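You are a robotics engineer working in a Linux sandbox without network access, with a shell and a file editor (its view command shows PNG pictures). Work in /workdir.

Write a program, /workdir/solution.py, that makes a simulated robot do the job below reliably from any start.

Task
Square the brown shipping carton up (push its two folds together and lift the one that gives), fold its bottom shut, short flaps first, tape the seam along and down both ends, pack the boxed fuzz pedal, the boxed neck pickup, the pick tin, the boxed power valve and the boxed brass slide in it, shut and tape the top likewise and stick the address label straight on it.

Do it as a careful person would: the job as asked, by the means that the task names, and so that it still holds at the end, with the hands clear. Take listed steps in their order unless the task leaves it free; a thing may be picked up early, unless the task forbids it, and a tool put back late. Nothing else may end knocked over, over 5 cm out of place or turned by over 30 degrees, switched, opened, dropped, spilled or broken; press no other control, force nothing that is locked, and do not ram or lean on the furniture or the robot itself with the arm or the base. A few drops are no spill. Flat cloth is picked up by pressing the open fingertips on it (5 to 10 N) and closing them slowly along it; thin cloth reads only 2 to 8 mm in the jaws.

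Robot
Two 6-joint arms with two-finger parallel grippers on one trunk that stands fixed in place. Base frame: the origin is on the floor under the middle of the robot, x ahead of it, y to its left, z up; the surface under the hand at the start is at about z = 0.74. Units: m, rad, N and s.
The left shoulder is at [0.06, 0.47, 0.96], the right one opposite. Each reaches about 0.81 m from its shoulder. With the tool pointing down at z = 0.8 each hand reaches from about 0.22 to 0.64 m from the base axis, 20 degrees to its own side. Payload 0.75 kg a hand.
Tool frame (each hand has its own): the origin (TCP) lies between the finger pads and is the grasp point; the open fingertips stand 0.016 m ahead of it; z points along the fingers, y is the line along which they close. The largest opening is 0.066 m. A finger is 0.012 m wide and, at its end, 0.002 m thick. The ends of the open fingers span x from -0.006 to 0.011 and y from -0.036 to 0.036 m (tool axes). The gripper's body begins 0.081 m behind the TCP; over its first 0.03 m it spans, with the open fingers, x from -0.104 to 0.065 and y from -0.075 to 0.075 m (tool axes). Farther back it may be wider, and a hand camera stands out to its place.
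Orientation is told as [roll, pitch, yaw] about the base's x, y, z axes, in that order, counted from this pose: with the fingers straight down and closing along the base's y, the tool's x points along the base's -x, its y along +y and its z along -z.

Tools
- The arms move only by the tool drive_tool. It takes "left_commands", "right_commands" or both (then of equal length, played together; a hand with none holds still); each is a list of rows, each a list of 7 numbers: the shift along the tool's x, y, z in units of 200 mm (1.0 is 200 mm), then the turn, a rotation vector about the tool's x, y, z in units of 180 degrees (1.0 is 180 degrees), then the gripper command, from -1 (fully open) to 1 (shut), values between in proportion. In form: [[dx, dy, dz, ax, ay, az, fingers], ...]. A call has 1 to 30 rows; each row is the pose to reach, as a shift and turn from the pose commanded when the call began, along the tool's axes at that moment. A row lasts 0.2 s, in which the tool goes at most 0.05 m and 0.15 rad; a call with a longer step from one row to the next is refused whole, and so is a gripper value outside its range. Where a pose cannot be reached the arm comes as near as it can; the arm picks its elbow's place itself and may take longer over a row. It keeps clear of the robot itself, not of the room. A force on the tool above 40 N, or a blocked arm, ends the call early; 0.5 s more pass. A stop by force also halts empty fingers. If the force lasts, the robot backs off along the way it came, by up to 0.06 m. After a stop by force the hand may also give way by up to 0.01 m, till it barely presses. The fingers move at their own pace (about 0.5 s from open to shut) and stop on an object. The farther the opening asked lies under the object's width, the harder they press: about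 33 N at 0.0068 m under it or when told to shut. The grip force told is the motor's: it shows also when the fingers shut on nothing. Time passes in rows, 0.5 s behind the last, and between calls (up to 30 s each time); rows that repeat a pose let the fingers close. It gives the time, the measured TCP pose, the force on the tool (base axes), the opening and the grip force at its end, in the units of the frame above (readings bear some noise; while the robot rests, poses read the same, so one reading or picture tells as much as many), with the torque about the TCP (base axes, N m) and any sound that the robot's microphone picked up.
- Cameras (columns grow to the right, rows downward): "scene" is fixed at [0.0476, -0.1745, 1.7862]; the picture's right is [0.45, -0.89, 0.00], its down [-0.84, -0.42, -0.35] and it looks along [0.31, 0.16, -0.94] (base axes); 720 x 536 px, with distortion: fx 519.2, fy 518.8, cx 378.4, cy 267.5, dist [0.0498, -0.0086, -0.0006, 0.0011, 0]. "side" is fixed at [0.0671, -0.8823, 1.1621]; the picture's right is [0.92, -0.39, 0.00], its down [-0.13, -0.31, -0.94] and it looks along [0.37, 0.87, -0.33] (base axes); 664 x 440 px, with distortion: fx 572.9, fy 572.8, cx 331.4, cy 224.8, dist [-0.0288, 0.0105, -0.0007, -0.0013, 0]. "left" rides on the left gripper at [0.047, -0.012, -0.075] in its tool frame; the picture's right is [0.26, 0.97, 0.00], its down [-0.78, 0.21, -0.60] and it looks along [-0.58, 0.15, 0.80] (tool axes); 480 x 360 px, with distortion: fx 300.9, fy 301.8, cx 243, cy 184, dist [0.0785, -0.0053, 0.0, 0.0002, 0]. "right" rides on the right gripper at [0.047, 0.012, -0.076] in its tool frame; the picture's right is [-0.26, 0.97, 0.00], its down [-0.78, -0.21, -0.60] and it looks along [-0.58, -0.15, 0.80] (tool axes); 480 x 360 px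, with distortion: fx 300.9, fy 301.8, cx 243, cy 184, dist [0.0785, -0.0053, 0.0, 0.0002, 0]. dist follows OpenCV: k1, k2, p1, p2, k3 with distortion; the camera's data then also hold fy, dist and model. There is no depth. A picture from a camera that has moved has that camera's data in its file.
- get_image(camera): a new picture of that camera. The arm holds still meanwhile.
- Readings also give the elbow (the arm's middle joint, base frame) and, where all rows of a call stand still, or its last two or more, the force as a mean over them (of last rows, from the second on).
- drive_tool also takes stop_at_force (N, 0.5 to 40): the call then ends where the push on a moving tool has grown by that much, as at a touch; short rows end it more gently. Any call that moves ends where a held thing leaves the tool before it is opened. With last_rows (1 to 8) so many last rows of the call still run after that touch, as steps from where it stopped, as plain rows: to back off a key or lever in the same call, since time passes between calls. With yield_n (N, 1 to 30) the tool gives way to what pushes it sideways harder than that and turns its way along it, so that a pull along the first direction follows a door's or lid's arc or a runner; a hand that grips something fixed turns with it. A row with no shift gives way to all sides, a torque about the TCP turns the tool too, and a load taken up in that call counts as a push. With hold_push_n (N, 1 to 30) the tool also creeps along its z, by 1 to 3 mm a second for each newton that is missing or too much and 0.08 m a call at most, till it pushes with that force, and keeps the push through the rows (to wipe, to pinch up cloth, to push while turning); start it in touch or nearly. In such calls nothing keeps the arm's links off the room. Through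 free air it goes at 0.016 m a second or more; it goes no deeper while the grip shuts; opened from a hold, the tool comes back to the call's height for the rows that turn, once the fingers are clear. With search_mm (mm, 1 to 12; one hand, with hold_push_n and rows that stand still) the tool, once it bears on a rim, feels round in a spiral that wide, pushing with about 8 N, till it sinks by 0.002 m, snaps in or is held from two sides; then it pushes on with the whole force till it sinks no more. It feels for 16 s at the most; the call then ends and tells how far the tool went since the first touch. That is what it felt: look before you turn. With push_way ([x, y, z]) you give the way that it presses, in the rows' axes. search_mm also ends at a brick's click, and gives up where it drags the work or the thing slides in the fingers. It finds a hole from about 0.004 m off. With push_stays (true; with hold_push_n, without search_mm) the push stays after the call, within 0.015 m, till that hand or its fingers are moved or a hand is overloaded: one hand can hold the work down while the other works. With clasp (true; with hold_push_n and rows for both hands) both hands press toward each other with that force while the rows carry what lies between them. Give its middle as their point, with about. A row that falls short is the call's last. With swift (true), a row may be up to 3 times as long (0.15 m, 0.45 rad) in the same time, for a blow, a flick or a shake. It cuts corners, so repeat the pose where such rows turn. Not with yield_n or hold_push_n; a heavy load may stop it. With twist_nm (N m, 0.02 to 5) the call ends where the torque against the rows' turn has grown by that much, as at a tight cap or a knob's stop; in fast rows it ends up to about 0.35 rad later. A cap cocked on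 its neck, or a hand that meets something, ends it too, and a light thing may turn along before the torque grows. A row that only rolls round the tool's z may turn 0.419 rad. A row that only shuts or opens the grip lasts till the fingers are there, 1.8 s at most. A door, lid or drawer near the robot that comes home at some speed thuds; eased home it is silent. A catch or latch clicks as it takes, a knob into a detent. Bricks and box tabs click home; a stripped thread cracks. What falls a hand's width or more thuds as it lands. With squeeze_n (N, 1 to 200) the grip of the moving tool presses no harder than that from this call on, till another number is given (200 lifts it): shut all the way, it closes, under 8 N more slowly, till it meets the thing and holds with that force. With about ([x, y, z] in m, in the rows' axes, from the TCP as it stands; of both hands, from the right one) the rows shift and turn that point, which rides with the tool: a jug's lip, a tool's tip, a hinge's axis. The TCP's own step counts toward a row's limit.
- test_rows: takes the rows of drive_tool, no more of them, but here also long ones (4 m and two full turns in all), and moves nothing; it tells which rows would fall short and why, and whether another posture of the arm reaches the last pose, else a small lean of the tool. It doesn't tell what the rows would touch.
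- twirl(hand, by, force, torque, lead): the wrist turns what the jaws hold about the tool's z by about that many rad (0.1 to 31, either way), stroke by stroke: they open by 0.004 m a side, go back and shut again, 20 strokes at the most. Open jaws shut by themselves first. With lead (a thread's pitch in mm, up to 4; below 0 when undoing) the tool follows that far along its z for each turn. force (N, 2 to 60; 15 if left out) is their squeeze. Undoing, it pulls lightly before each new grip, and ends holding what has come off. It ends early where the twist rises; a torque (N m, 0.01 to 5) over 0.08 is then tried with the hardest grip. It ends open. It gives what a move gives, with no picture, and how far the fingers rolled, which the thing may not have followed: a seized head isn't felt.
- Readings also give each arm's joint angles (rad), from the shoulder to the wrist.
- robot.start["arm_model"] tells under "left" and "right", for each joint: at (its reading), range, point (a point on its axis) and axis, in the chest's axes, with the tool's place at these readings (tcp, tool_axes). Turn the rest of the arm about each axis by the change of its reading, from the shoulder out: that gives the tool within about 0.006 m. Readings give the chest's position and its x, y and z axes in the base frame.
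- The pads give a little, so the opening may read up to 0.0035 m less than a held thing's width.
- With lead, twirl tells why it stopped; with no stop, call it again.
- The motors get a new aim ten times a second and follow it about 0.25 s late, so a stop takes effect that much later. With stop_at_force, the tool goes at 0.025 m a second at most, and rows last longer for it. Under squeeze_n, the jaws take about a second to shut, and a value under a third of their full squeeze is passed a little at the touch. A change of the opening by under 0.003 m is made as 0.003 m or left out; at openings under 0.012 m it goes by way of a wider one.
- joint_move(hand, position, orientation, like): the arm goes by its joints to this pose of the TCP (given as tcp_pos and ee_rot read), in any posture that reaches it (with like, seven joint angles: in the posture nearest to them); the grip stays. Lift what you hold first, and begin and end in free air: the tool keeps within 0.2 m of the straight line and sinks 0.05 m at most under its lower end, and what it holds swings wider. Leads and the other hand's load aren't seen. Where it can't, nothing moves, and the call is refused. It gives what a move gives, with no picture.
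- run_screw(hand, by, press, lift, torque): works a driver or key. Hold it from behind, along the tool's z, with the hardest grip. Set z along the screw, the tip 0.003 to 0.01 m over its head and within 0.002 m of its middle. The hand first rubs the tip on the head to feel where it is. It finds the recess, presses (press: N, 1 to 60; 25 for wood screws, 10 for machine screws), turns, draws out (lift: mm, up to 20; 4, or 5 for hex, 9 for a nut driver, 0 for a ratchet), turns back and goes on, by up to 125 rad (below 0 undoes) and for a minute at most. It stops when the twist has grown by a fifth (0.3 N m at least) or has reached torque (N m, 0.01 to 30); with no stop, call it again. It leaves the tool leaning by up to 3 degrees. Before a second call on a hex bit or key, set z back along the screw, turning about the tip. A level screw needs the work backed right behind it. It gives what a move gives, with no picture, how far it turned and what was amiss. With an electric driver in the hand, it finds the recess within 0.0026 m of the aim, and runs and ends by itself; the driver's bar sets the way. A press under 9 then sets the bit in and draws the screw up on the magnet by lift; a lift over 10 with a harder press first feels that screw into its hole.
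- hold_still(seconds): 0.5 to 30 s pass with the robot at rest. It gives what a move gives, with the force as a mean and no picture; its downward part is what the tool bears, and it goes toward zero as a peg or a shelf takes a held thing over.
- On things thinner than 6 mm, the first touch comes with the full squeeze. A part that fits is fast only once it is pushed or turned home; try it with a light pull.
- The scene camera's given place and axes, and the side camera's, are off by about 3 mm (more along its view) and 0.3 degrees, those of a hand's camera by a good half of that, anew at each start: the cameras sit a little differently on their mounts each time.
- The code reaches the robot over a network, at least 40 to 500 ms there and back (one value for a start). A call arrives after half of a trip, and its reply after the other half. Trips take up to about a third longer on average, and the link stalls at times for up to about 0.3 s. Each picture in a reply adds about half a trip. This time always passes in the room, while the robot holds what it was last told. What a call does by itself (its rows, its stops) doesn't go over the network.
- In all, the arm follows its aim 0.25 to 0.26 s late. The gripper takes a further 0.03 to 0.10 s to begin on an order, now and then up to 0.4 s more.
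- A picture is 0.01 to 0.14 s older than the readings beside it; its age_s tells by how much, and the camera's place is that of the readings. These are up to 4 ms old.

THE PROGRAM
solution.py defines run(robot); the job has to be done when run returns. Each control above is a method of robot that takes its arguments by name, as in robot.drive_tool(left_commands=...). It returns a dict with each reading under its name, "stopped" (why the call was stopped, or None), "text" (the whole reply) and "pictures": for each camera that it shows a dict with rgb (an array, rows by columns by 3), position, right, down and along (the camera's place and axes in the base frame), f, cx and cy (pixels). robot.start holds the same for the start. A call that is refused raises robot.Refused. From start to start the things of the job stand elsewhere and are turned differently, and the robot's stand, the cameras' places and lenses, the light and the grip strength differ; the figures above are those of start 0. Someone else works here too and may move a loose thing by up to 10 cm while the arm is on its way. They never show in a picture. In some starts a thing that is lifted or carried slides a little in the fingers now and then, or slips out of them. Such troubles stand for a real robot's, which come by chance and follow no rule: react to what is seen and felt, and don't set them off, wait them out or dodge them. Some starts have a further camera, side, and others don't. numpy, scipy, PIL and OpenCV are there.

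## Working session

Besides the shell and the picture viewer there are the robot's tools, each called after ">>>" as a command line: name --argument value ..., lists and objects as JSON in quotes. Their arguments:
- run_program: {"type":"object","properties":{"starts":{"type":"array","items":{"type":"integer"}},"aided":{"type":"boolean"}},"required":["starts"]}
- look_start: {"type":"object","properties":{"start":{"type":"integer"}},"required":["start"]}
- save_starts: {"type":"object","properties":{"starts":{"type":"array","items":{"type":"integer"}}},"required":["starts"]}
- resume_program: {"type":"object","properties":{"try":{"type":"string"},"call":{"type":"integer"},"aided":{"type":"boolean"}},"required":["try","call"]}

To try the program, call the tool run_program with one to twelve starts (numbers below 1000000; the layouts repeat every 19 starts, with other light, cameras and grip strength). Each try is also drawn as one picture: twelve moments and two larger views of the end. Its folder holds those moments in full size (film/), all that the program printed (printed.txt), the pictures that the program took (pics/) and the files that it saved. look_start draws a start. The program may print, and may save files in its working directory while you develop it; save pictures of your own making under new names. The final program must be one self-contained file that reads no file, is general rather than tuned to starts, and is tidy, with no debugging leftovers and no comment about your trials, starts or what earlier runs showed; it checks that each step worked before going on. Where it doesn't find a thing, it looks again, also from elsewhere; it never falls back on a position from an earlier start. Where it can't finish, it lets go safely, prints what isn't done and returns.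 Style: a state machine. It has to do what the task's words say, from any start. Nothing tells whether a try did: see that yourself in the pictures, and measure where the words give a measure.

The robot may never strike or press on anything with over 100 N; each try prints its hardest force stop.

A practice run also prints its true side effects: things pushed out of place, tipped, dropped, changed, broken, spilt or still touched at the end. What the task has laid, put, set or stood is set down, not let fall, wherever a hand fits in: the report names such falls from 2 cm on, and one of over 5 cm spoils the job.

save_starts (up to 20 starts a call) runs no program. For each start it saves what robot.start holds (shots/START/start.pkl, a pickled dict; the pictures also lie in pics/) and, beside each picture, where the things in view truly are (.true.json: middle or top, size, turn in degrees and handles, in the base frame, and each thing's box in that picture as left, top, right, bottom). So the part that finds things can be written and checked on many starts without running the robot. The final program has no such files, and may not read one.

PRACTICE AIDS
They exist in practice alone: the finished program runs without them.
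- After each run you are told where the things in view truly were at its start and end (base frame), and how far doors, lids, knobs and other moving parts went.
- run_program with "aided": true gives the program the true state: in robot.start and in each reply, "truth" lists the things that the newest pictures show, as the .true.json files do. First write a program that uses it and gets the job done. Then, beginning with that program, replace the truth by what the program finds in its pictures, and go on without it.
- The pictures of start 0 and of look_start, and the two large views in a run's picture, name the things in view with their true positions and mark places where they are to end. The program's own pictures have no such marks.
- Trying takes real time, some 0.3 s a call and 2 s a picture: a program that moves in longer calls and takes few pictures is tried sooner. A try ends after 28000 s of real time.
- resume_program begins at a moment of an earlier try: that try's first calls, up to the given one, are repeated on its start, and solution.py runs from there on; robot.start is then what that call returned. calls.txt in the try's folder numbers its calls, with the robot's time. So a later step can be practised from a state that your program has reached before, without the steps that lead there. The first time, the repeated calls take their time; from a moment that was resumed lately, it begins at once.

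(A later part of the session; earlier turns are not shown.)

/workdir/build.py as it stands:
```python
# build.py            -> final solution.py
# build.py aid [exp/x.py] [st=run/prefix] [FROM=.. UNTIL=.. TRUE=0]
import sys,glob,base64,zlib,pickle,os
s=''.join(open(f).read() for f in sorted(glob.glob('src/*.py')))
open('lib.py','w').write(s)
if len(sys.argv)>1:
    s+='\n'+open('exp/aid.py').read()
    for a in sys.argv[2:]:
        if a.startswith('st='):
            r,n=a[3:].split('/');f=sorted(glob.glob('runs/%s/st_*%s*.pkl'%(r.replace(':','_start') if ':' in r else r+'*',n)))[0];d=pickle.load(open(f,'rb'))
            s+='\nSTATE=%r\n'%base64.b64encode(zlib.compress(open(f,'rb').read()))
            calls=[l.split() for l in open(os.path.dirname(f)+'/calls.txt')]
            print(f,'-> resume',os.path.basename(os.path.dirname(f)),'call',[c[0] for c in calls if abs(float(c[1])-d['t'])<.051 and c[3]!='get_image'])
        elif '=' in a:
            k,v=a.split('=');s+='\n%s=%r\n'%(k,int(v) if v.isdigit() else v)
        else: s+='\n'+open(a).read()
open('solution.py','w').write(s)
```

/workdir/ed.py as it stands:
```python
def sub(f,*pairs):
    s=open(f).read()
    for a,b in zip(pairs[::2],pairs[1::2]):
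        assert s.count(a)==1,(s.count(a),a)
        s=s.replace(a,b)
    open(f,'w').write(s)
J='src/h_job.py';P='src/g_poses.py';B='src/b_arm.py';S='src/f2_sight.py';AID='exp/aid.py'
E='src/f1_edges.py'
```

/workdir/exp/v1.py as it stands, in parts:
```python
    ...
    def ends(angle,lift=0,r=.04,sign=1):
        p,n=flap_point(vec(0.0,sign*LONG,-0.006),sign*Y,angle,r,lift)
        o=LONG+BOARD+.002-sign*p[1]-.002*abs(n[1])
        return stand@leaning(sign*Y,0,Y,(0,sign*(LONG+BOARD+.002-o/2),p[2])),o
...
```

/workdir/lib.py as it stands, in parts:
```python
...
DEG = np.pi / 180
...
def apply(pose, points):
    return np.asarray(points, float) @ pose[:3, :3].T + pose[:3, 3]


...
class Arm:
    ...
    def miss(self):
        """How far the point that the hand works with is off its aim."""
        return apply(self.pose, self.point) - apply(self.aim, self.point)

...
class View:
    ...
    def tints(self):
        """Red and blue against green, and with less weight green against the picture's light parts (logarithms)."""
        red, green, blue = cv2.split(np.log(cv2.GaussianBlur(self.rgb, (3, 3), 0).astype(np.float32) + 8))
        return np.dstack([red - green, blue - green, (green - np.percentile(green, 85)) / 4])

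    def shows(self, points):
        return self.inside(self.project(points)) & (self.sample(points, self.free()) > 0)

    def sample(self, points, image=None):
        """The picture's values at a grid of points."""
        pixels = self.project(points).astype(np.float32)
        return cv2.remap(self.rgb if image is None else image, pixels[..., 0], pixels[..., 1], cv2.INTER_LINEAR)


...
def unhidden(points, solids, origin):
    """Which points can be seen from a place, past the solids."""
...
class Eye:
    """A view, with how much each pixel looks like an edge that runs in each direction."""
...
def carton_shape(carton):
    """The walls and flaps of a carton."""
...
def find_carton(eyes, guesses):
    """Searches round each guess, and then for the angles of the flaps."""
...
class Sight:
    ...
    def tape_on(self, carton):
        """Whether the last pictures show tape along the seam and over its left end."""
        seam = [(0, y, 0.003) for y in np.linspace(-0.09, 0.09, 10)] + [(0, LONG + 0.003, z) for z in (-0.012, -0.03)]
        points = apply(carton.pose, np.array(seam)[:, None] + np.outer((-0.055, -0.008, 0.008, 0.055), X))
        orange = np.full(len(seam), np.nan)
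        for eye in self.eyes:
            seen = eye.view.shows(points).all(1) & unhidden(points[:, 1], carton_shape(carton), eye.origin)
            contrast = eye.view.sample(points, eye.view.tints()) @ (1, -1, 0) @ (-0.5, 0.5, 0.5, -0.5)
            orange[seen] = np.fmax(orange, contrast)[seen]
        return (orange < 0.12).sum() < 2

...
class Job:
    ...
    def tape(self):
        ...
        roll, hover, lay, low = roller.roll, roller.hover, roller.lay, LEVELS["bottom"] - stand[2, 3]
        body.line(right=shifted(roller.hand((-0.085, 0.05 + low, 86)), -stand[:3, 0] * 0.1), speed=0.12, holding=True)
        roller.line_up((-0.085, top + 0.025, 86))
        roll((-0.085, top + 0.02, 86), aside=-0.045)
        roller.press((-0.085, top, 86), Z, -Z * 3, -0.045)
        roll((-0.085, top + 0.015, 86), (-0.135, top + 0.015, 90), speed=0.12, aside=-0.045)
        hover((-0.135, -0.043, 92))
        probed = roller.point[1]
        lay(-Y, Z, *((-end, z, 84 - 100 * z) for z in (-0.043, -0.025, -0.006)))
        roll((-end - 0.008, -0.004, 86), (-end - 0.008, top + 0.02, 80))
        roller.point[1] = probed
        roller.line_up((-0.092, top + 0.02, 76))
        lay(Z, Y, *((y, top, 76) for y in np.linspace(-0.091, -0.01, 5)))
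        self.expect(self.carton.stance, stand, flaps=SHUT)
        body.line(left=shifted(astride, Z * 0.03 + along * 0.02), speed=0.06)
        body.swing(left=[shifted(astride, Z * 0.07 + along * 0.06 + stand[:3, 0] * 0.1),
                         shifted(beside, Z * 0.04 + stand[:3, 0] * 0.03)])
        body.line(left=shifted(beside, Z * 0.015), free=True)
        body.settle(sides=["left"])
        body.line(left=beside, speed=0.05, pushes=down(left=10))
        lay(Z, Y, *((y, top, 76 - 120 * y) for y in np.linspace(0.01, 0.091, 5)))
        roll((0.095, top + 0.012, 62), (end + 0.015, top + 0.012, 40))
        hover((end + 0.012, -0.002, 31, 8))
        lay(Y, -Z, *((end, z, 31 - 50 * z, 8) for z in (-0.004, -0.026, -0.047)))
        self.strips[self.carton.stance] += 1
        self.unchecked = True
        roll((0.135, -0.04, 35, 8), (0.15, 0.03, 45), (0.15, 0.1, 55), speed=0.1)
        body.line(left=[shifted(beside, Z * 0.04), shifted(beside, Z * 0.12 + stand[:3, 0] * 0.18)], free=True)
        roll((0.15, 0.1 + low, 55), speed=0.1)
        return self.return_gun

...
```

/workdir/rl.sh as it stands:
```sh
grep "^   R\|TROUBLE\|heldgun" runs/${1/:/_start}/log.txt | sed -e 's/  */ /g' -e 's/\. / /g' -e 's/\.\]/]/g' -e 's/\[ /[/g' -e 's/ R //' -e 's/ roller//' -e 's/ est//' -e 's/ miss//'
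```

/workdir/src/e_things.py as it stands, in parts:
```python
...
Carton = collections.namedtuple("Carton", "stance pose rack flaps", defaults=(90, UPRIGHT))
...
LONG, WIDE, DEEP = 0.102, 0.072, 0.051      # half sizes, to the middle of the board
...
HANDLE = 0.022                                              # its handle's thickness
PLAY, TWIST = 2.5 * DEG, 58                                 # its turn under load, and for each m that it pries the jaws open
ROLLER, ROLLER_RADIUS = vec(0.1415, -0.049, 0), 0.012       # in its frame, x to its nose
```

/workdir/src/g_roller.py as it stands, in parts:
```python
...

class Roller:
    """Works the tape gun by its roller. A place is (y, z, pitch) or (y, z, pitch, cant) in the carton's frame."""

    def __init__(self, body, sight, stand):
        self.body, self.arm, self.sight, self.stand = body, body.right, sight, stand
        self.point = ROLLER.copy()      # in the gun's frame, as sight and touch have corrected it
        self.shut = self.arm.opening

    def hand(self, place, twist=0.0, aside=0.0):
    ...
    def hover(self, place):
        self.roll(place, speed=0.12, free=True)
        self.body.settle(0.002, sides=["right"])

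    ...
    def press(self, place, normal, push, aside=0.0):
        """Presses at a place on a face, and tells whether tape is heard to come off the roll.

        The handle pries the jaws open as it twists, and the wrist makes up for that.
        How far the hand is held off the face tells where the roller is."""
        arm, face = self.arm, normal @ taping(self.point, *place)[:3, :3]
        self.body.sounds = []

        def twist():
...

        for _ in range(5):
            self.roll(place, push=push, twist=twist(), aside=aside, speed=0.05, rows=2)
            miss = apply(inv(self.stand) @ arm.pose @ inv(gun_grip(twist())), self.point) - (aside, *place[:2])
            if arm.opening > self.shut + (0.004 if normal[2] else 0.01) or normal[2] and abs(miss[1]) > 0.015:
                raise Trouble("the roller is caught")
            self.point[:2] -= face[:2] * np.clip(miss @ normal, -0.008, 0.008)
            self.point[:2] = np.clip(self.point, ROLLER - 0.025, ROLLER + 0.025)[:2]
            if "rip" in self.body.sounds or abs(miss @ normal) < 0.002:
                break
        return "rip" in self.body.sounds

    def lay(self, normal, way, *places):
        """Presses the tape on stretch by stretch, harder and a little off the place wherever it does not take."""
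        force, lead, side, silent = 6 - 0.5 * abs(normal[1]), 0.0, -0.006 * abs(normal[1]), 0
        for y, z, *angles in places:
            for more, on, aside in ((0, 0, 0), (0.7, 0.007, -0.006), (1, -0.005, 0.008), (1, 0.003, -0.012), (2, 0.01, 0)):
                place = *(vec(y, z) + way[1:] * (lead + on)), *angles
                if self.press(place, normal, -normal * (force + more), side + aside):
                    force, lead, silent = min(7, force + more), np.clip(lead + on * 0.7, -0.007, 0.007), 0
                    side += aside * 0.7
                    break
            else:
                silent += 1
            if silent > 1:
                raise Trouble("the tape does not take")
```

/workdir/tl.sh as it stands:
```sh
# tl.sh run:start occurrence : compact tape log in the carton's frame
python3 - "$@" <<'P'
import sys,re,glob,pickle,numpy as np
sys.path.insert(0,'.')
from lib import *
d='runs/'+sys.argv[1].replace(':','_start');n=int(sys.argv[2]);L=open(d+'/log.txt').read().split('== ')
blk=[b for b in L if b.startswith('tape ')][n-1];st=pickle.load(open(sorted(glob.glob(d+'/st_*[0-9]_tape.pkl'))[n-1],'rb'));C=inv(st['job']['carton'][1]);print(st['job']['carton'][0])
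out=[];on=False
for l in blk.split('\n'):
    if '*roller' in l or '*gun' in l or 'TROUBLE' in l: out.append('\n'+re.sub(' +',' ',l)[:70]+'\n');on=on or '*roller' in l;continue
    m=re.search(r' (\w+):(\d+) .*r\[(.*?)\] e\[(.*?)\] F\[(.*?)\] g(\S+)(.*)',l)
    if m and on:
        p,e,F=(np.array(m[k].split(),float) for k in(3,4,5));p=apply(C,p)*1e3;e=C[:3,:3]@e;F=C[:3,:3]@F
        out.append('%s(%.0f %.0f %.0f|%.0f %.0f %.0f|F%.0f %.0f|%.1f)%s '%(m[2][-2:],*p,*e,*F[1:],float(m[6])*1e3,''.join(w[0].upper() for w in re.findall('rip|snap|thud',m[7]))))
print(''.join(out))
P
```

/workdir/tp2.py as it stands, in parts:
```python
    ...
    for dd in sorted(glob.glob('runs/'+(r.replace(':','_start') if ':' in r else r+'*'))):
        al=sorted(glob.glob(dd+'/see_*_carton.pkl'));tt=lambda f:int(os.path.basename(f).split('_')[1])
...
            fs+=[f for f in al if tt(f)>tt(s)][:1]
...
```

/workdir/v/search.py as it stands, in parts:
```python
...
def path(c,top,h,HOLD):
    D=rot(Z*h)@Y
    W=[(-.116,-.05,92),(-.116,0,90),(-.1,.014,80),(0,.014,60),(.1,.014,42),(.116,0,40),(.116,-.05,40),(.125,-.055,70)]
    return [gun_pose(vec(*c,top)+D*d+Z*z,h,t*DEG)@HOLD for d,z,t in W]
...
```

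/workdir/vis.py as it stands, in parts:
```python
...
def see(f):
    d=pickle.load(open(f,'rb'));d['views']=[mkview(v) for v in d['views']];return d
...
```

>>> resume_program --try "099_start44" --call 140 --aided true

```text
start 44: the program ran to its end; ended at 368 s after 113 calls; force stops 0; side effects: none; picture: runs/104_start44/film.png
truly, at the start (base frame, m): boxed fuzz pedal middle [0.415, 0.407, 0.768], turned -88.0 degrees; brown shipping carton inside top [0.303, 0.139, 0.813], turned -116.0 degrees; boxed neck pickup middle [0.332, 0.412, 0.759], turned -93.0 degrees; pick tin middle [0.25, 0.422, 0.754], turned -85.0 degrees; boxed power valve middle [0.395, 0.309, 0.762], turned 1.0 degrees; boxed brass slide middle [0.265, 0.32, 0.759], turned -4.0 degrees; address label middle [0.262, -0.35, 0.815], turned -90.0 degrees; brown shipping carton back wall middle [0.282, -0.006, 0.751], turned to 178.0 degrees (shut 90.0, open 0.0); order tray middle [0.33, 0.372, 0.746], turned -90.0 degrees; patch plug middle [0.448, 0.516, 0.75], turned -90.0 degrees; brown shipping carton right wall middle [0.268, -0.034, 0.744], turned to 2.0 degrees (shut 90.0, open 0.0); brown shipping carton back bottom flap middle [0.204, 0.031, 0.751], turned to 0.0 degrees (shut 90.0, open 0.0); brown shipping carton back top flap middle [0.359, -0.044, 0.751], turned to 0.0 degrees (shut 90.0, open 0.0); patch plug middle [0.448, 0.556, 0.75], turned -90.0 degrees; brown shipping carton right top flap middle [0.343, -0.07, 0.744], turned to -0.0 degrees (shut 90.0, open 0.0); patch plug middle [0.448, 0.588, 0.75], turned -90.0 degrees
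truly, at the end (base frame, m): brown shipping carton middle [0.307, -0.003, 0.861], turned -86.0 degrees; boxed fuzz pedal middle [0.415, 0.407, 0.768], turned -88.0 degrees; brown shipping carton inside top [0.379, 0.001, 0.906], turned -86.0 degrees; boxed neck pickup middle [0.332, 0.412, 0.759], turned -93.0 degrees; pick tin middle [0.25, 0.422, 0.754], turned -85.0 degrees; boxed power valve middle [0.395, 0.309, 0.762], turned 1.0 degrees; boxed brass slide middle [0.265, 0.32, 0.759], turned -4.0 degrees; address label middle [0.262, -0.35, 0.815], turned -90.0 degrees; brown shipping carton left bottom flap middle [0.374, 0.066, 0.908], turned to 90.0 degrees (shut 90.0, open 0.0); brown shipping carton right bottom flap middle [0.384, -0.066, 0.908], turned to 90.0 degrees (shut 90.0, open 0.0); brown shipping carton left wall middle [0.373, 0.101, 0.861], turned to 88.5 degrees (shut 90.0, open 0.0); brown shipping carton right wall middle [0.385, -0.102, 0.861], turned to 88.5 degrees (shut 90.0, open 0.0); brown shipping carton front bottom flap middle [0.343, -0.001, 0.912], turned to 90.3 degrees (shut 90.0, open 0.0); brown shipping carton back bottom flap middle [0.415, 0.0, 0.912], turned to 90.3 degrees (shut 90.0, open 0.0); red tape gun middle [0.353, -0.215, 0.769], turned -4.0 degrees; label feeder middle [0.3, -0.35, 0.777], turned -90.0 degrees
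truly, parts that move: brown shipping carton back wall turns from 90 (shut) to 0 (open) degrees: 178 at the start, 91.4 to 178 on the way, 91.5 at the end; brown shipping carton right wall turns from 90 (shut) to 0 (open) degrees: 2 at the start, 2 to 88.6 on the way, 88.5 at the end; brown shipping carton back bottom flap turns from 90 (shut) to 0 (open) degrees: 0 at the start, 0 to 90.3 on the way, 90.3 at the end; brown shipping carton back top flap turns from 90 (shut) to 0 (open) degrees: 0 at the start, 0 to 1.2 on the way, 0 at the end; brown shipping carton right top flap turns from 90 (shut) to 0 (open) degrees: -0 at the start, -0 to -0 on the way, -0 at the end; brown shipping carton front bottom flap turns from 90 (shut) to 0 (open) degrees: 43.8 at the start, 43.8 to 90.3 on the way, 90.3 at the end; brown shipping carton left bottom flap turns from 90 (shut) to 0 (open) degrees: 87.4 at the start, 87.4 to 90 on the way, 90 at the end; brown shipping carton right bottom flap turns from 90 (shut) to 0 (open) degrees: 87.9 at the start, 87.9 to 90 on the way, 90 at the end
```

```bash
cd /workdir; r=$(ls runs | tail -1); echo $r; bash rl.sh ${r/_start/:} | tail -n +6; grep "\*roller\|tape_on" runs/$r/log.txt
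```

```text
104_start44
[-135 -43] f0.0 [3 -0 -8] a0 [1 -1] [2 -128 -43] p93 g21.8 
[-115 -43] f5.5 [3 -0 -8] a-6 [14 -3] [2 -112 -49] p88 g23.5 rip
[-115 -25] f5.5 [3 -5 -8] a-6 [14 -4] [4 -112 -34] p87 g24.4 rip
[-115 -6] f5.5 [4 -1 -8] a-6 [8 -5] [0 -112 -15] p86 g25.2 rip
[-124 34] f0.0 [4 -2 -8] a0 [-1 -4] [7 -126 24] p80 g21.6 
[-92 34] f0.0 [4 -0 -8] a0 [1 -2] [10 -89 25] p76 g21.6 
[-91 14] f6.0 [4 -0 -15] a0 [1 7] [2 -87 15] p77 g21.8 rip
[-71 14] f6.0 [10 -2 -15] a0 [-0 -0] [-1 -68 15] p77 g21.6 rip
[-50 14] f6.0 [10 -2 -15] a0 [1 -0] [-1 -47 15] p77 g21.6 rip
[-30 14] f6.0 [10 -2 -15] a0 [-1 -0] [-1 -28 15] p77 g21.6 rip
[-10 14] f6.0 [10 -2 -15] a0 [-2 0] [-3 -11 15] p76 g21.6 rip
[10 14] f6.0 [10 -2 -15] a0 [1 -0] [-1 13 15] p75 g21.6 rip
[30 14] f6.0 [10 -2 -15] a0 [1 -0] [-0 35 14] p73 g21.6 rip
[50 14] f6.0 [10 -2 -15] a0 [1 -0] [-4 54 14] p70 g21.6 rip
[71 14] f6.0 [10 -2 -15] a0 [-1 0] [-3 73 14] p68 g21.6 rip
[91 14] f6.0 [10 -2 -15] a0 [-1 -0] [-3 92 15] p66 g21.6 rip
[130 26] f0.0 [10 -2 -15] a0 [1 3] [-2 134 30] p39 g21.6 
[128 -2] f0.0 [10 -2 -15] a0 [-0 4] [7 132 2] p31 g21.6 
[115 -4] f5.5 [10 -2 -15] a-6 [-9 12] [3 100 14] p28 g21.8 rip
[115 -26] f5.5 [3 -6 -15] a-6 [-29 25] [-1 73 14] p23 g22.1 rip
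[115 -47] f5.5 [-4 -10 -15] a-6 [-30 25] [-5 55 14] p17 g23.5 rip
[150 100] f0.0 [-11 -15 -15] a0 [-3 -3] [-12 131 87] p56 g21.6 rip, snap
[150 100] f0.0 [-11 -15 -15] a0 [-3 -1] [-11 129 90] p55 g21.6 
  *roller 8 q 0.30 0.52
  *roller 7 q 0.32 0.45
  *tape_on True q
```

```bash
cd /workdir; export OMP_NUM_THREADS=1; python3 - <<'E'
from ed import *
R='src/g_roller.py'
sub(R,"return -normal[1] * (PLAY + TWIST * max(0, arm.opening - self.shut))","return -normal[1] * np.interp(arm.opening - self.shut, *TWISTS) * DEG",
"for _ in range(5):","for _ in range(6):",
"if arm.opening > self.shut + (0.004 if normal[2] else 0.01) or normal[2] and abs(miss[1]) > 0.015:","if arm.opening > self.shut + (0.004 if normal[2] else 0.01) or abs(miss[1]) > 0.02:",
"""if "rip" in self.body.sounds or abs(miss @ normal) < 0.002:""","""if "rip" in self.body.sounds or abs(arm.miss @ self.stand[:3, :3] @ normal) < 0.003:""")
sub('src/e_things.py',"PLAY, TWIST = 2.5 * DEG, 58                                 # its turn under load, and for each m that it pries the jaws open","TWISTS = (0.0003, 0.001, 0.003, 0.01), (0, 4, 12, 33)       # how far it pries the jaws open, and its twist (degrees)")
sub(J,"for z in (-0.043, -0.025, -0.006)","for z in (-0.042, -0.023, -0.005)","hover((end + 0.012, -0.002, 31, 8))","hover((end + 0.012, -0.009, 31, 8))","for z in (-0.004, -0.026, -0.047)","for z in (-0.009, -0.027, -0.046)")
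E
cat > ev5.py <<'E'
# ev5.py RUN... : per-cell tape contrast in the carton dump after each turn_back
from vis import *
for r in sys.argv[1:]:
  for dd in sorted(glob.glob('runs/'+(r.replace(':','_start') if ':' in r else r+'*'))):
    al=sorted(glob.glob(dd+'/see_*_carton.pkl'));tt=lambda f:int(os.path.basename(f).split('_')[1])
    for s in sorted(glob.glob(dd+'/st_*_turn_back.pkl')):
      for f in [f for f in al if tt(f)>tt(s)][:1]:
        d=see(f);eyes=[Eye(v) for v in d['views']];c=Carton(*d['guess'][0]);c=find_carton(eyes,[c]).thing
        seam=[(0,-LONG-.003,z) for z in(-.048,-.03,-.013)]+[(0,y,.003) for y in np.linspace(-.085,.085,10)]+[(0,LONG+.003,z) for z in(-.013,-.03,-.048)]
        P=apply(c.pose,np.array(seam)[:,None]+np.outer((-.045,-.008,.008,.045),X));o=np.full(16,np.nan)
        for e in eyes:
            seen=e.view.shows(P).all(1)&unhidden(P[:,1],carton_shape(c),e.origin)
            k=e.view.sample(P,e.view.tints())@(1,-1,0)@(-.5,.5,.5,-.5);o[seen]=np.fmax(o,k)[seen]
        print(f[5:24],(o*100).round().astype(int))
E
python3 build.py; python3 ev5.py 099 102 104; python3 tp2.py 104; python3 build.py aid st=099:44/02211_tape UNTIL="lay_down recover" VERB=roller
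```

```text
099_start39/see_039 [69 78 75 68 67 65 62 62 58 57 62 61 66 70 71 72]
099_start40/see_040 [77 75 74 67 69 68 64 62 57 54 50 55 61 83 83 17]
099_start41/see_050 [70 73 77 76 74 73 71 72 69 66 64 63 58 78 79  0]
099_start42/see_041 [71 70 72 73 73 70 70 69 66 64 60 57 61 74 75 12]
099_start44/see_038 [86 84 85 70 69 68 67 65 62 58 53 48 49 79 77 14]
099_start45/see_046 [66 69 68 72 72 72 69 69 66 64 62 62 61 70 72 73]
099_start46/see_040 [70 81 85 73 74 75 71 68 68 65 65 67 67 79 81  1]
099_start51/see_041 [72 71 72 74 75 77 77 76 75 74 74 76 76 71 69 71]
102_start44/see_038 [87 85 86 72 69 68 67 65 62 58 54 48 49 75 74 73]
104_start44/see_036 [81 83 80 71 70 69 67 64 61 58 53 48 49 73  9  1]
runs/099_start44/st_02211_tape.pkl -> resume 099_start44 call ['140']
```

>>> resume_program --try "099_start44" --call 140 --aided true

```text
start 44: the program ran to its end; ended at 386 s after 137 calls; force stops 0; side effects: none; picture: runs/105_start44/film.png
truly, at the start (base frame, m): boxed fuzz pedal middle [0.415, 0.407, 0.768], turned -88.0 degrees; brown shipping carton inside top [0.303, 0.139, 0.813], turned -116.0 degrees; boxed neck pickup middle [0.332, 0.412, 0.759], turned -93.0 degrees; pick tin middle [0.25, 0.422, 0.754], turned -85.0 degrees; boxed power valve middle [0.395, 0.309, 0.762], turned 1.0 degrees; boxed brass slide middle [0.265, 0.32, 0.759], turned -4.0 degrees; address label middle [0.262, -0.35, 0.815], turned -90.0 degrees; brown shipping carton back wall middle [0.282, -0.006, 0.751], turned to 178.0 degrees (shut 90.0, open 0.0); order tray middle [0.33, 0.372, 0.746], turned -90.0 degrees; patch plug middle [0.448, 0.516, 0.75], turned -90.0 degrees; brown shipping carton right wall middle [0.268, -0.034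, 0.744], turned to 2.0 degrees (shut 90.0, open 0.0); brown shipping carton back bottom flap middle [0.204, 0.031, 0.751], turned to 0.0 degrees (shut 90.0, open 0.0); brown shipping carton back top flap middle [0.359, -0.044, 0.751], turned to 0.0 degrees (shut 90.0, open 0.0); patch plug middle [0.448, 0.556, 0.75], turned -90.0 degrees; brown shipping carton right top flap middle [0.343, -0.07, 0.744], turned to -0.0 degrees (shut 90.0, open 0.0); patch plug middle [0.448, 0.588, 0.75], turned -90.0 degrees
truly, at the end (base frame, m): brown shipping carton middle [0.305, -0.003, 0.861], turned -86.0 degrees; boxed fuzz pedal middle [0.415, 0.407, 0.768], turned -88.0 degrees; brown shipping carton inside top [0.377, 0.001, 0.906], turned -86.0 degrees; boxed neck pickup middle [0.332, 0.412, 0.759], turned -93.0 degrees; pick tin middle [0.25, 0.422, 0.754], turned -85.0 degrees; boxed power valve middle [0.395, 0.309, 0.762], turned 1.0 degrees; boxed brass slide middle [0.265, 0.32, 0.759], turned -4.0 degrees; address label middle [0.262, -0.35, 0.815], turned -90.0 degrees; brown shipping carton right bottom flap middle [0.382, -0.066, 0.908], turned to 89.9 degrees (shut 90.0, open 0.0); brown shipping carton left bottom flap middle [0.372, 0.066, 0.908], turned to 89.9 degrees (shut 90.0, open 0.0); brown shipping carton left wall middle [0.371, 0.101, 0.861], turned to 88.6 degrees (shut 90.0, open 0.0); brown shipping carton right wall middle [0.383, -0.102, 0.861], turned to 88.6 degrees (shut 90.0, open 0.0); brown shipping carton front bottom flap middle [0.341, -0.001, 0.912], turned to 90.3 degrees (shut 90.0, open 0.0); brown shipping carton back bottom flap middle [0.413, 0.001, 0.912], turned to 90.3 degrees (shut 90.0, open 0.0); label feeder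 middle [0.3, -0.35, 0.777], turned -90.0 degrees; red tape gun middle [0.359, -0.215, 0.769], turned -4.0 degrees
truly, parts that move: brown shipping carton back wall turns from 90 (shut) to 0 (open) degrees: 178 at the start, 91.2 to 178 on the way, 91.4 at the end; brown shipping carton right wall turns from 90 (shut) to 0 (open) degrees: 2 at the start, 2 to 88.7 on the way, 88.6 at the end; brown shipping carton back bottom flap turns from 90 (shut) to 0 (open) degrees: 0 at the start, 0 to 90.3 on the way, 90.3 at the end; brown shipping carton back top flap turns from 90 (shut) to 0 (open) degrees: 0 at the start, 0 to 1.2 on the way, 0 at the end; brown shipping carton right top flap turns from 90 (shut) to 0 (open) degrees: -0 at the start, -0 to -0 on the way, -0 at the end; brown shipping carton front bottom flap turns from 90 (shut) to 0 (open) degrees: 43.8 at the start, 43.8 to 90.3 on the way, 90.3 at the end; brown shipping carton left bottom flap turns from 90 (shut) to 0 (open) degrees: 87.4 at the start, 87.4 to 90 on the way, 89.9 at the end; brown shipping carton right bottom flap turns from 90 (shut) to 0 (open) degrees: 87.9 at the start, 87.9 to 90 on the way, 89.9 at the end
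```

```bash
cd /workdir; export OMP_NUM_THREADS=1; r=$(ls runs | tail -1); echo $r; bash rl.sh ${r/_start/:} | tail -n +6; grep "\*roller\|tape_on" runs/$r/log.txt; python3 ev5.py ${r/_start/:}
```

```text
105_start44
[-135 -43] f0.0 [3 -0 -3] a0 [1 -1] [10 -128 -42] p93 g21.8 
[-115 -42] f5.5 [3 -0 -3] a-6 [16 2] [8 -112 -43] p87 g22.7 
[-115 -42] f5.5 [4 8 -3] a-6 [11 1] [6 -111 -45] p86 g23.5 rip
[-115 -23] f5.5 [4 6 -3] a-6 [11 -2] [5 -112 -29] p84 g24.4 rip
[-115 -5] f5.5 [4 5 -3] a-6 [9 -1] [3 -111 -10] p83 g25.2 rip
[-124 34] f0.0 [3 4 -3] a0 [2 -0] [14 -118 27] p80 g21.6 
[-92 34] f0.0 [3 -0 -3] a0 [4 2] [15 -85 29] p76 g21.6 
[-91 14] f6.0 [3 -0 -16] a0 [2 7] [5 -86 15] p77 g21.6 rip
[-71 14] f6.0 [10 -2 -16] a0 [-3 -0] [0 -71 15] p76 g21.6 rip
[-50 14] f6.0 [10 -2 -16] a0 [-4 -0] [1 -51 15] p76 g21.6 rip
[-30 14] f6.0 [10 -2 -16] a0 [-3 0] [2 -32 15] p76 g21.6 rip
[-10 14] f6.0 [10 -2 -16] a0 [-5 -0] [1 -10 15] p76 g21.6 rip
[10 14] f6.0 [10 -2 -16] a0 [-3 -0] [1 9 15] p75 g21.6 rip
[30 14] f6.0 [10 -2 -16] a0 [-3 -0] [-0 31 14] p73 g21.6 rip
[50 14] f6.0 [10 -2 -16] a0 [-2 0] [1 53 14] p71 g21.6 rip
[71 14] f6.0 [10 -2 -16] a0 [-2 -0] [0 72 15] p67 g21.6 rip
[91 14] f6.0 [10 -2 -16] a0 [-2 -0] [1 93 15] p66 g21.6 rip
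[130 26] f0.0 [10 -2 -16] a0 [-1 -0] [-2 135 25] p40 g21.6 
[128 -9] f0.0 [10 -2 -16] a0 [-3 -0] [8 131 -10] p31 g21.6 
[115 -9] f5.5 [10 -2 -16] a-6 [-14 6] [3 121 -21] p37 g23.2 
[115 -9] f5.5 [6 -4 -16] a-6 [-9 6] [5 123 -23] p38 g24.4 
[115 -9] f5.5 [8 -3 -16] a-6 [-10 4] [4 123 -25] p38 g26.0 rip
[115 -27] f5.5 [10 -1 -16] a-6 [-5 7] [4 120 -29] p35 g26.6 
[115 -27] f5.5 [10 -2 -16] a-6 [-4 5] [4 121 -31] p35 g27.4 
[115 -27] f5.5 [11 -1 -16] a-6 [-3 3] [6 121 -31] p34 g28.0 
[115 -27] f5.5 [12 -0 -16] a-6 [-1 2] [6 120 -29] p34 g28.0 
[115 -34] f6.2 [11 -1 -16] a-12 [-1 6] [4 119 -32] p32 g28.3 
[115 -22] f6.5 [12 0 -16] a2 [-1 5] [14 120 -20] p32 g28.3 
[115 -30] f6.5 [12 -0 -16] a-18 [-3 7] [-4 117 -25] p32 g28.3 
[115 -37] f7.5 [10 -2 -16] a-6 [-0 7] [8 117 -32] p32 g28.3 
[115 -46] f5.5 [10 -2 -16] a-6 [-0 9] [9 116 -39] p33 g28.3 rip
[150 100] f0.0 [9 -2 -16] a0 [-4 2] [7 193 81] p69 g25.5 snap
[150 100] f0.0 [9 -2 -16] a0 [-5 4] [9 193 82] p69 g25.5 
  *roller 3 q 0.31 0.52
  *roller 13 q 0.31 0.49
  *tape_on True q
105_start44/see_038 [82 84 82 71 69 68 66 65 61 58 53 47 49 76 76 75]
```

```bash
cd /workdir; export OMP_NUM_THREADS=1; python3 - <<'E'
from ed import *
R='src/g_roller.py'
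sub(R,"""        for y, z, *angles in places:
            for more, on, aside in ((0, 0, 0), (0.7, 0.007, -0.006), (1, -0.005, 0.008), (1, 0.003, -0.012), (2, 0.01, 0)):
""","""        for k, (y, z, *angles) in enumerate(places):
            for more, on, aside in PRESSES if silent or k in (0, len(places) - 1) else PRESSES[:1]:
""","""class Roller:""","""# The tries at a stretch of tape: how much harder (N), how much farther on, and how far aside.
PRESSES = (0, 0, 0), (0.7, 0.007, -0.006), (1, -0.005, 0.008), (1, 0.003, -0.012), (2, 0.01, 0)


class Roller:""")
sub(J,"for z in (-0.009, -0.027, -0.046)","for z in (-0.009, -0.03, -0.049)")
sub(S,'''tape along the seam and over its left end."""
        seam = [(0, y, 0.003) for y in np.linspace(-0.09, 0.09, 10)] + [(0, LONG + 0.003, z) for z in (-0.012, -0.03)]
''','''tape all along the seam and down both ends."""
        seam = [(0, y, 0.003) for y in np.linspace(-0.085, 0.085, 10)]
        seam += [(0, sign * (LONG + 0.003), z) for sign in (1, -1) for z in (-0.013, -0.029)]
''',"(-0.055, -0.008, 0.008, 0.055)","(-0.045, -0.008, 0.008, 0.045)","return (orange < 0.12).sum() < 2","return not (orange < 0.25).any()")
E
cp -r src old/src_105; python3 build.py aid UNTIL="lay_down"
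```

```text
(no output)
```

>>> run_program --starts '[53]' --aided true

```text
start 53: the program ran to its end; ended at 444 s after 288 calls; force stops 1, the hardest at 54 N; side effects: none; picture: runs/106_start53/film.png
truly, at the start (base frame, m): brown shipping carton middle [0.269, 0.015, 0.742], turned -62.0 degrees; boxed fuzz pedal middle [0.415, 0.307, 0.768], turned -88.0 degrees; brown shipping carton inside top [0.23, -0.005, 0.813], turned -62.0 degrees; boxed neck pickup middle [0.332, 0.312, 0.759], turned -93.0 degrees; pick tin middle [0.25, 0.322, 0.754], turned -85.0 degrees; boxed power valve middle [0.395, 0.209, 0.762], turned 1.0 degrees; boxed brass slide middle [0.265, 0.22, 0.759], turned -4.0 degrees; address label middle [0.262, -0.45, 0.815], turned -90.0 degrees; brown shipping carton left wall middle [0.255, 0.042, 0.748], turned to 2.0 degrees (shut 90.0, open 0.0); brown shipping carton back wall middle [0.335, -0.108, 0.751], turned to 178.0 degrees (shut 90.0, open 0.0); brown shipping carton left bottom flap middle [0.182, 0.004, 0.748], turned to 0.0 degrees (shut 90.0, open 0.0); brown shipping carton left top flap middle [0.328, 0.081, 0.748], turned to 0.0 degrees (shut 90.0, open 0.0); brown shipping carton front bottom flap middle [0.193, -0.025, 0.742], turned to 0.0 degrees (shut 90.0, open 0.0); brown shipping carton front top flap middle [0.346, 0.056, 0.742], turned to 0.0 degrees (shut 90.0, open 0.0); brown shipping carton back bottom flap middle [0.258, -0.149, 0.751], turned to 0.0 degrees (shut 90.0, open 0.0); brown shipping carton back top flap middle [0.411, -0.068, 0.751], turned to 0.0 degrees (shut 90.0, open 0.0)
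truly, at the end (base frame, m): brown shipping carton middle [0.31, -0.002, 0.861], turned -84.0 degrees; boxed fuzz pedal middle [0.415, 0.307, 0.768], turned -88.0 degrees; brown shipping carton inside top [0.382, 0.006, 0.906], turned -84.0 degrees; boxed neck pickup middle [0.332, 0.312, 0.759], turned -93.0 degrees; pick tin middle [0.25, 0.322, 0.754], turned -85.0 degrees; boxed power valve middle [0.395, 0.209, 0.762], turned 1.0 degrees; boxed brass slide middle [0.265, 0.22, 0.759], turned -4.0 degrees; address label middle [0.262, -0.45, 0.815], turned -90.0 degrees; brown shipping carton left bottom flap middle [0.373, 0.069, 0.908], turned to 89.9 degrees (shut 90.0, open 0.0); brown shipping carton right bottom flap middle [0.391, -0.063, 0.908], turned to 89.9 degrees (shut 90.0, open 0.0); brown shipping carton left wall middle [0.371, 0.104, 0.861], turned to 87.3 degrees (shut 90.0, open 0.0); brown shipping carton right wall middle [0.393, -0.098, 0.861], turned to 87.3 degrees (shut 90.0, open 0.0); brown shipping carton front bottom flap middle [0.346, 0.002, 0.912], turned to 90.2 degrees (shut 90.0, open 0.0); brown shipping carton back bottom flap middle [0.418, 0.004, 0.912], turned to 90.3 degrees (shut 90.0, open 0.0); red tape gun middle [0.355, -0.295, 0.769], turned 10.0 degrees; order tray middle [0.33, 0.272, 0.746], turned -90.0 degrees
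truly, parts that move: brown shipping carton left wall turns from 90 (shut) to 0 (open) degrees: 2 at the start, 2 to 135 on the way, 87.3 at the end; brown shipping carton back wall turns from 90 (shut) to 0 (open) degrees: 178 at the start, 45 to 178 on the way, 92.7 at the end; brown shipping carton left bottom flap turns from 90 (shut) to 0 (open) degrees: 0 at the start, 0 to 99.8 on the way, 89.9 at the end; brown shipping carton left top flap turns from 90 (shut) to 0 (open) degrees: 0 at the start, 0 to 0 on the way, -0 at the end; brown shipping carton front bottom flap turns from 90 (shut) to 0 (open) degrees: 0 at the start, 0 to 90.3 on the way, 90.2 at the end; brown shipping carton front top flap turns from 90 (shut) to 0 (open) degrees: 0 at the start, 0 to 5.3 on the way, 1.1 at the end; brown shipping carton back bottom flap turns from 90 (shut) to 0 (open) degrees: 0 at the start, 0 to 90.3 on the way, 90.3 at the end; brown shipping carton back top flap turns from 90 (shut) to 0 (open) degrees: 0 at the start, -1.2 to 2.1 on the way, 0.1 at the end
TROUBLE stopped in row 5 (right hand): the force on the tool passed its limit at 54 N (the readings are from after the [('tape', 1638), ('take_gun', 1597)]
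  @ 168  backB=88 backW=93 frontB=88 leftB=90 leftW=87 rightB=90 | [0.348, -0.063, 0.861] -25.0 90
```

```bash
cd /workdir; export OMP_NUM_THREADS=1; r=$(ls runs | tail -1); echo $r; grep -A16 -m1 "\*gun" runs/$r/log.txt | sed 's/  */ /g' | cut -c1-200; python3 ev5.py ${r/_start/:}; bash tl.sh ${r/_start/:} 1; grep -B8 -A3 "is blocked" runs/099_start42/log.txt | sed 's/  */ /g' | cut -c1-160
```

```text
106_start53
 *gun [ 0.35 -0.304 0.769] 8 q 0.43 0.44
163 247.7 take_gun:1595 | r[ 0.315 -0.331 0.818] e[3 2 3] F[ 1 -1 1] g0.0398 
164 248.5 take_gun:1596 | r[ 0.313 -0.332 0.816] e[1 0 0] F[1 1 3] g0.0398 
165 249.3 take_gun:1596 | r[ 0.312 -0.333 0.815] e[1 0 0] F[ 1 -1 2] g0.0398 
166 250.9 take_gun:1597 | r[ 0.317 -0.322 0.781] e[11 4 35] F[1 2 2] g0.0400 stopped in row 5 (right hand): the force on the tool passed its limit at 54 N (the readings are from after the stop); the c
TROUBLE stopped in row 5 (right hand): the force on the tool passed its limit at 54 N (the readings are from after the [('tape', 1638), ('take_gun', 1597)]
 @ 168 backB=88 backW=93 frontB=88 leftB=90 leftW=87 rightB=90 | [0.348, -0.063, 0.861] -25.0 90
== recover 250.9
169 252.6 recover:1317 | l[0.316 0.028 0.92 ] e[0 0 1] F[-2 2 6] g0.0512 
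170 254.2 recover:1318 | l[0.286 0.043 0.953] e[ 0 1 -3] F[ 1 -6 -1] g0.0515 
171 256.4 recover:1321 | l[0.285 0.124 1.046] e[ 0 1 -2] F[ 0 -4 0] g0.0515 
172 257.8 recover:1317 | r[ 0.316 -0.323 0.781] e[-1 -1 0] F[-1 0 0] g0.0520 
173 259.5 recover:1318 | r[ 0.316 -0.33 0.828] e[-3 -2 -2] F[-1 1 -2] g0.0520 
174 262.7 recover:1321 | r[ 0.318 -0.41 1.041] e[-1 -2 -3] F[ 0 1 -2] g0.0520 
== inspect 262.7
175 269.3 look_at_carton:1244 | l[0.363 0.253 1.086] e[ 0 2 -4] F[-4 1 -3] g0.0655 | r[ 0.458 -0.324 1.101] e[ 1 -2 -6] F[-4 -1 -2] g0.0660 
176 270.9 look_at_carton:1244 | l[0.363 0.253 1.086] e[ 1 2 -4] F[-3 1 -3] g0.0655 | r[ 0.337 -0.252 1.088] e[ 1 -3 -5] F[-3 -2 -3] g0.0660 
106_start53/see_044 [65 63 67 71 69 67 65 66 63 58 55 50 56 85 84 84]
bottom

 *gun [ 0.35 -0.304 0.769] 8 q 0.43 0.44

TROUBLE stopped in row 5 (right hand): the force on the tool passed it

514 825.5 tape:1557 | l[0.357 0.03 0.852] e[1 0 4] F[-6 5 18] g0.0393 
515 832.4 look_for_gun:1506 | r[ 0.604 -0.268 0.977] e[-1 3 -2] F[-7 -1 -1] g0.0657 
516 833.7 look_for_gun:1506 | r[ 0.567 -0.334 0.925] e[ 0 3 -2] F[-8 -1 -1] g0.0657 
 *gun [ 0.497 -0.257 0.772] 3 q 0.42 0.43
519 837.4 take_gun:1516 | r[ 0.456 -0.28 0.819] e[0 2 0] F[ 7 2 -3] g0.0396 
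520 838.3 take_gun:1517 | r[ 0.456 -0.281 0.818] e[0 2 0] F[ 5 3 -2] g0.0396 
521 839.2 take_gun:1517 | r[ 0.455 -0.283 0.819] e[-1 0 0] F[ 4 2 -2] g0.0396 
522 840.9 take_gun:1518 | r[ 0.466 -0.272 0.782] e[15 4 33] F[-10 -7 37] g0.0396 
TROUBLE the right hand is blocked [('tape', 1559), ('take_gun', 1519)]
 @ 524 backB=90 backT=90 backW=93 frontT=90 leftB=90 leftT=90 leftW=87 rightT=90 rightW=87 | [0.455, 0.064, 0.792] -28.0 90
== recover 840.9
525 843.5 recover:1238 | l[0.358 0.029 0.854] e[ 0 -1 3] F[-1 2 6] g0.0515 
```

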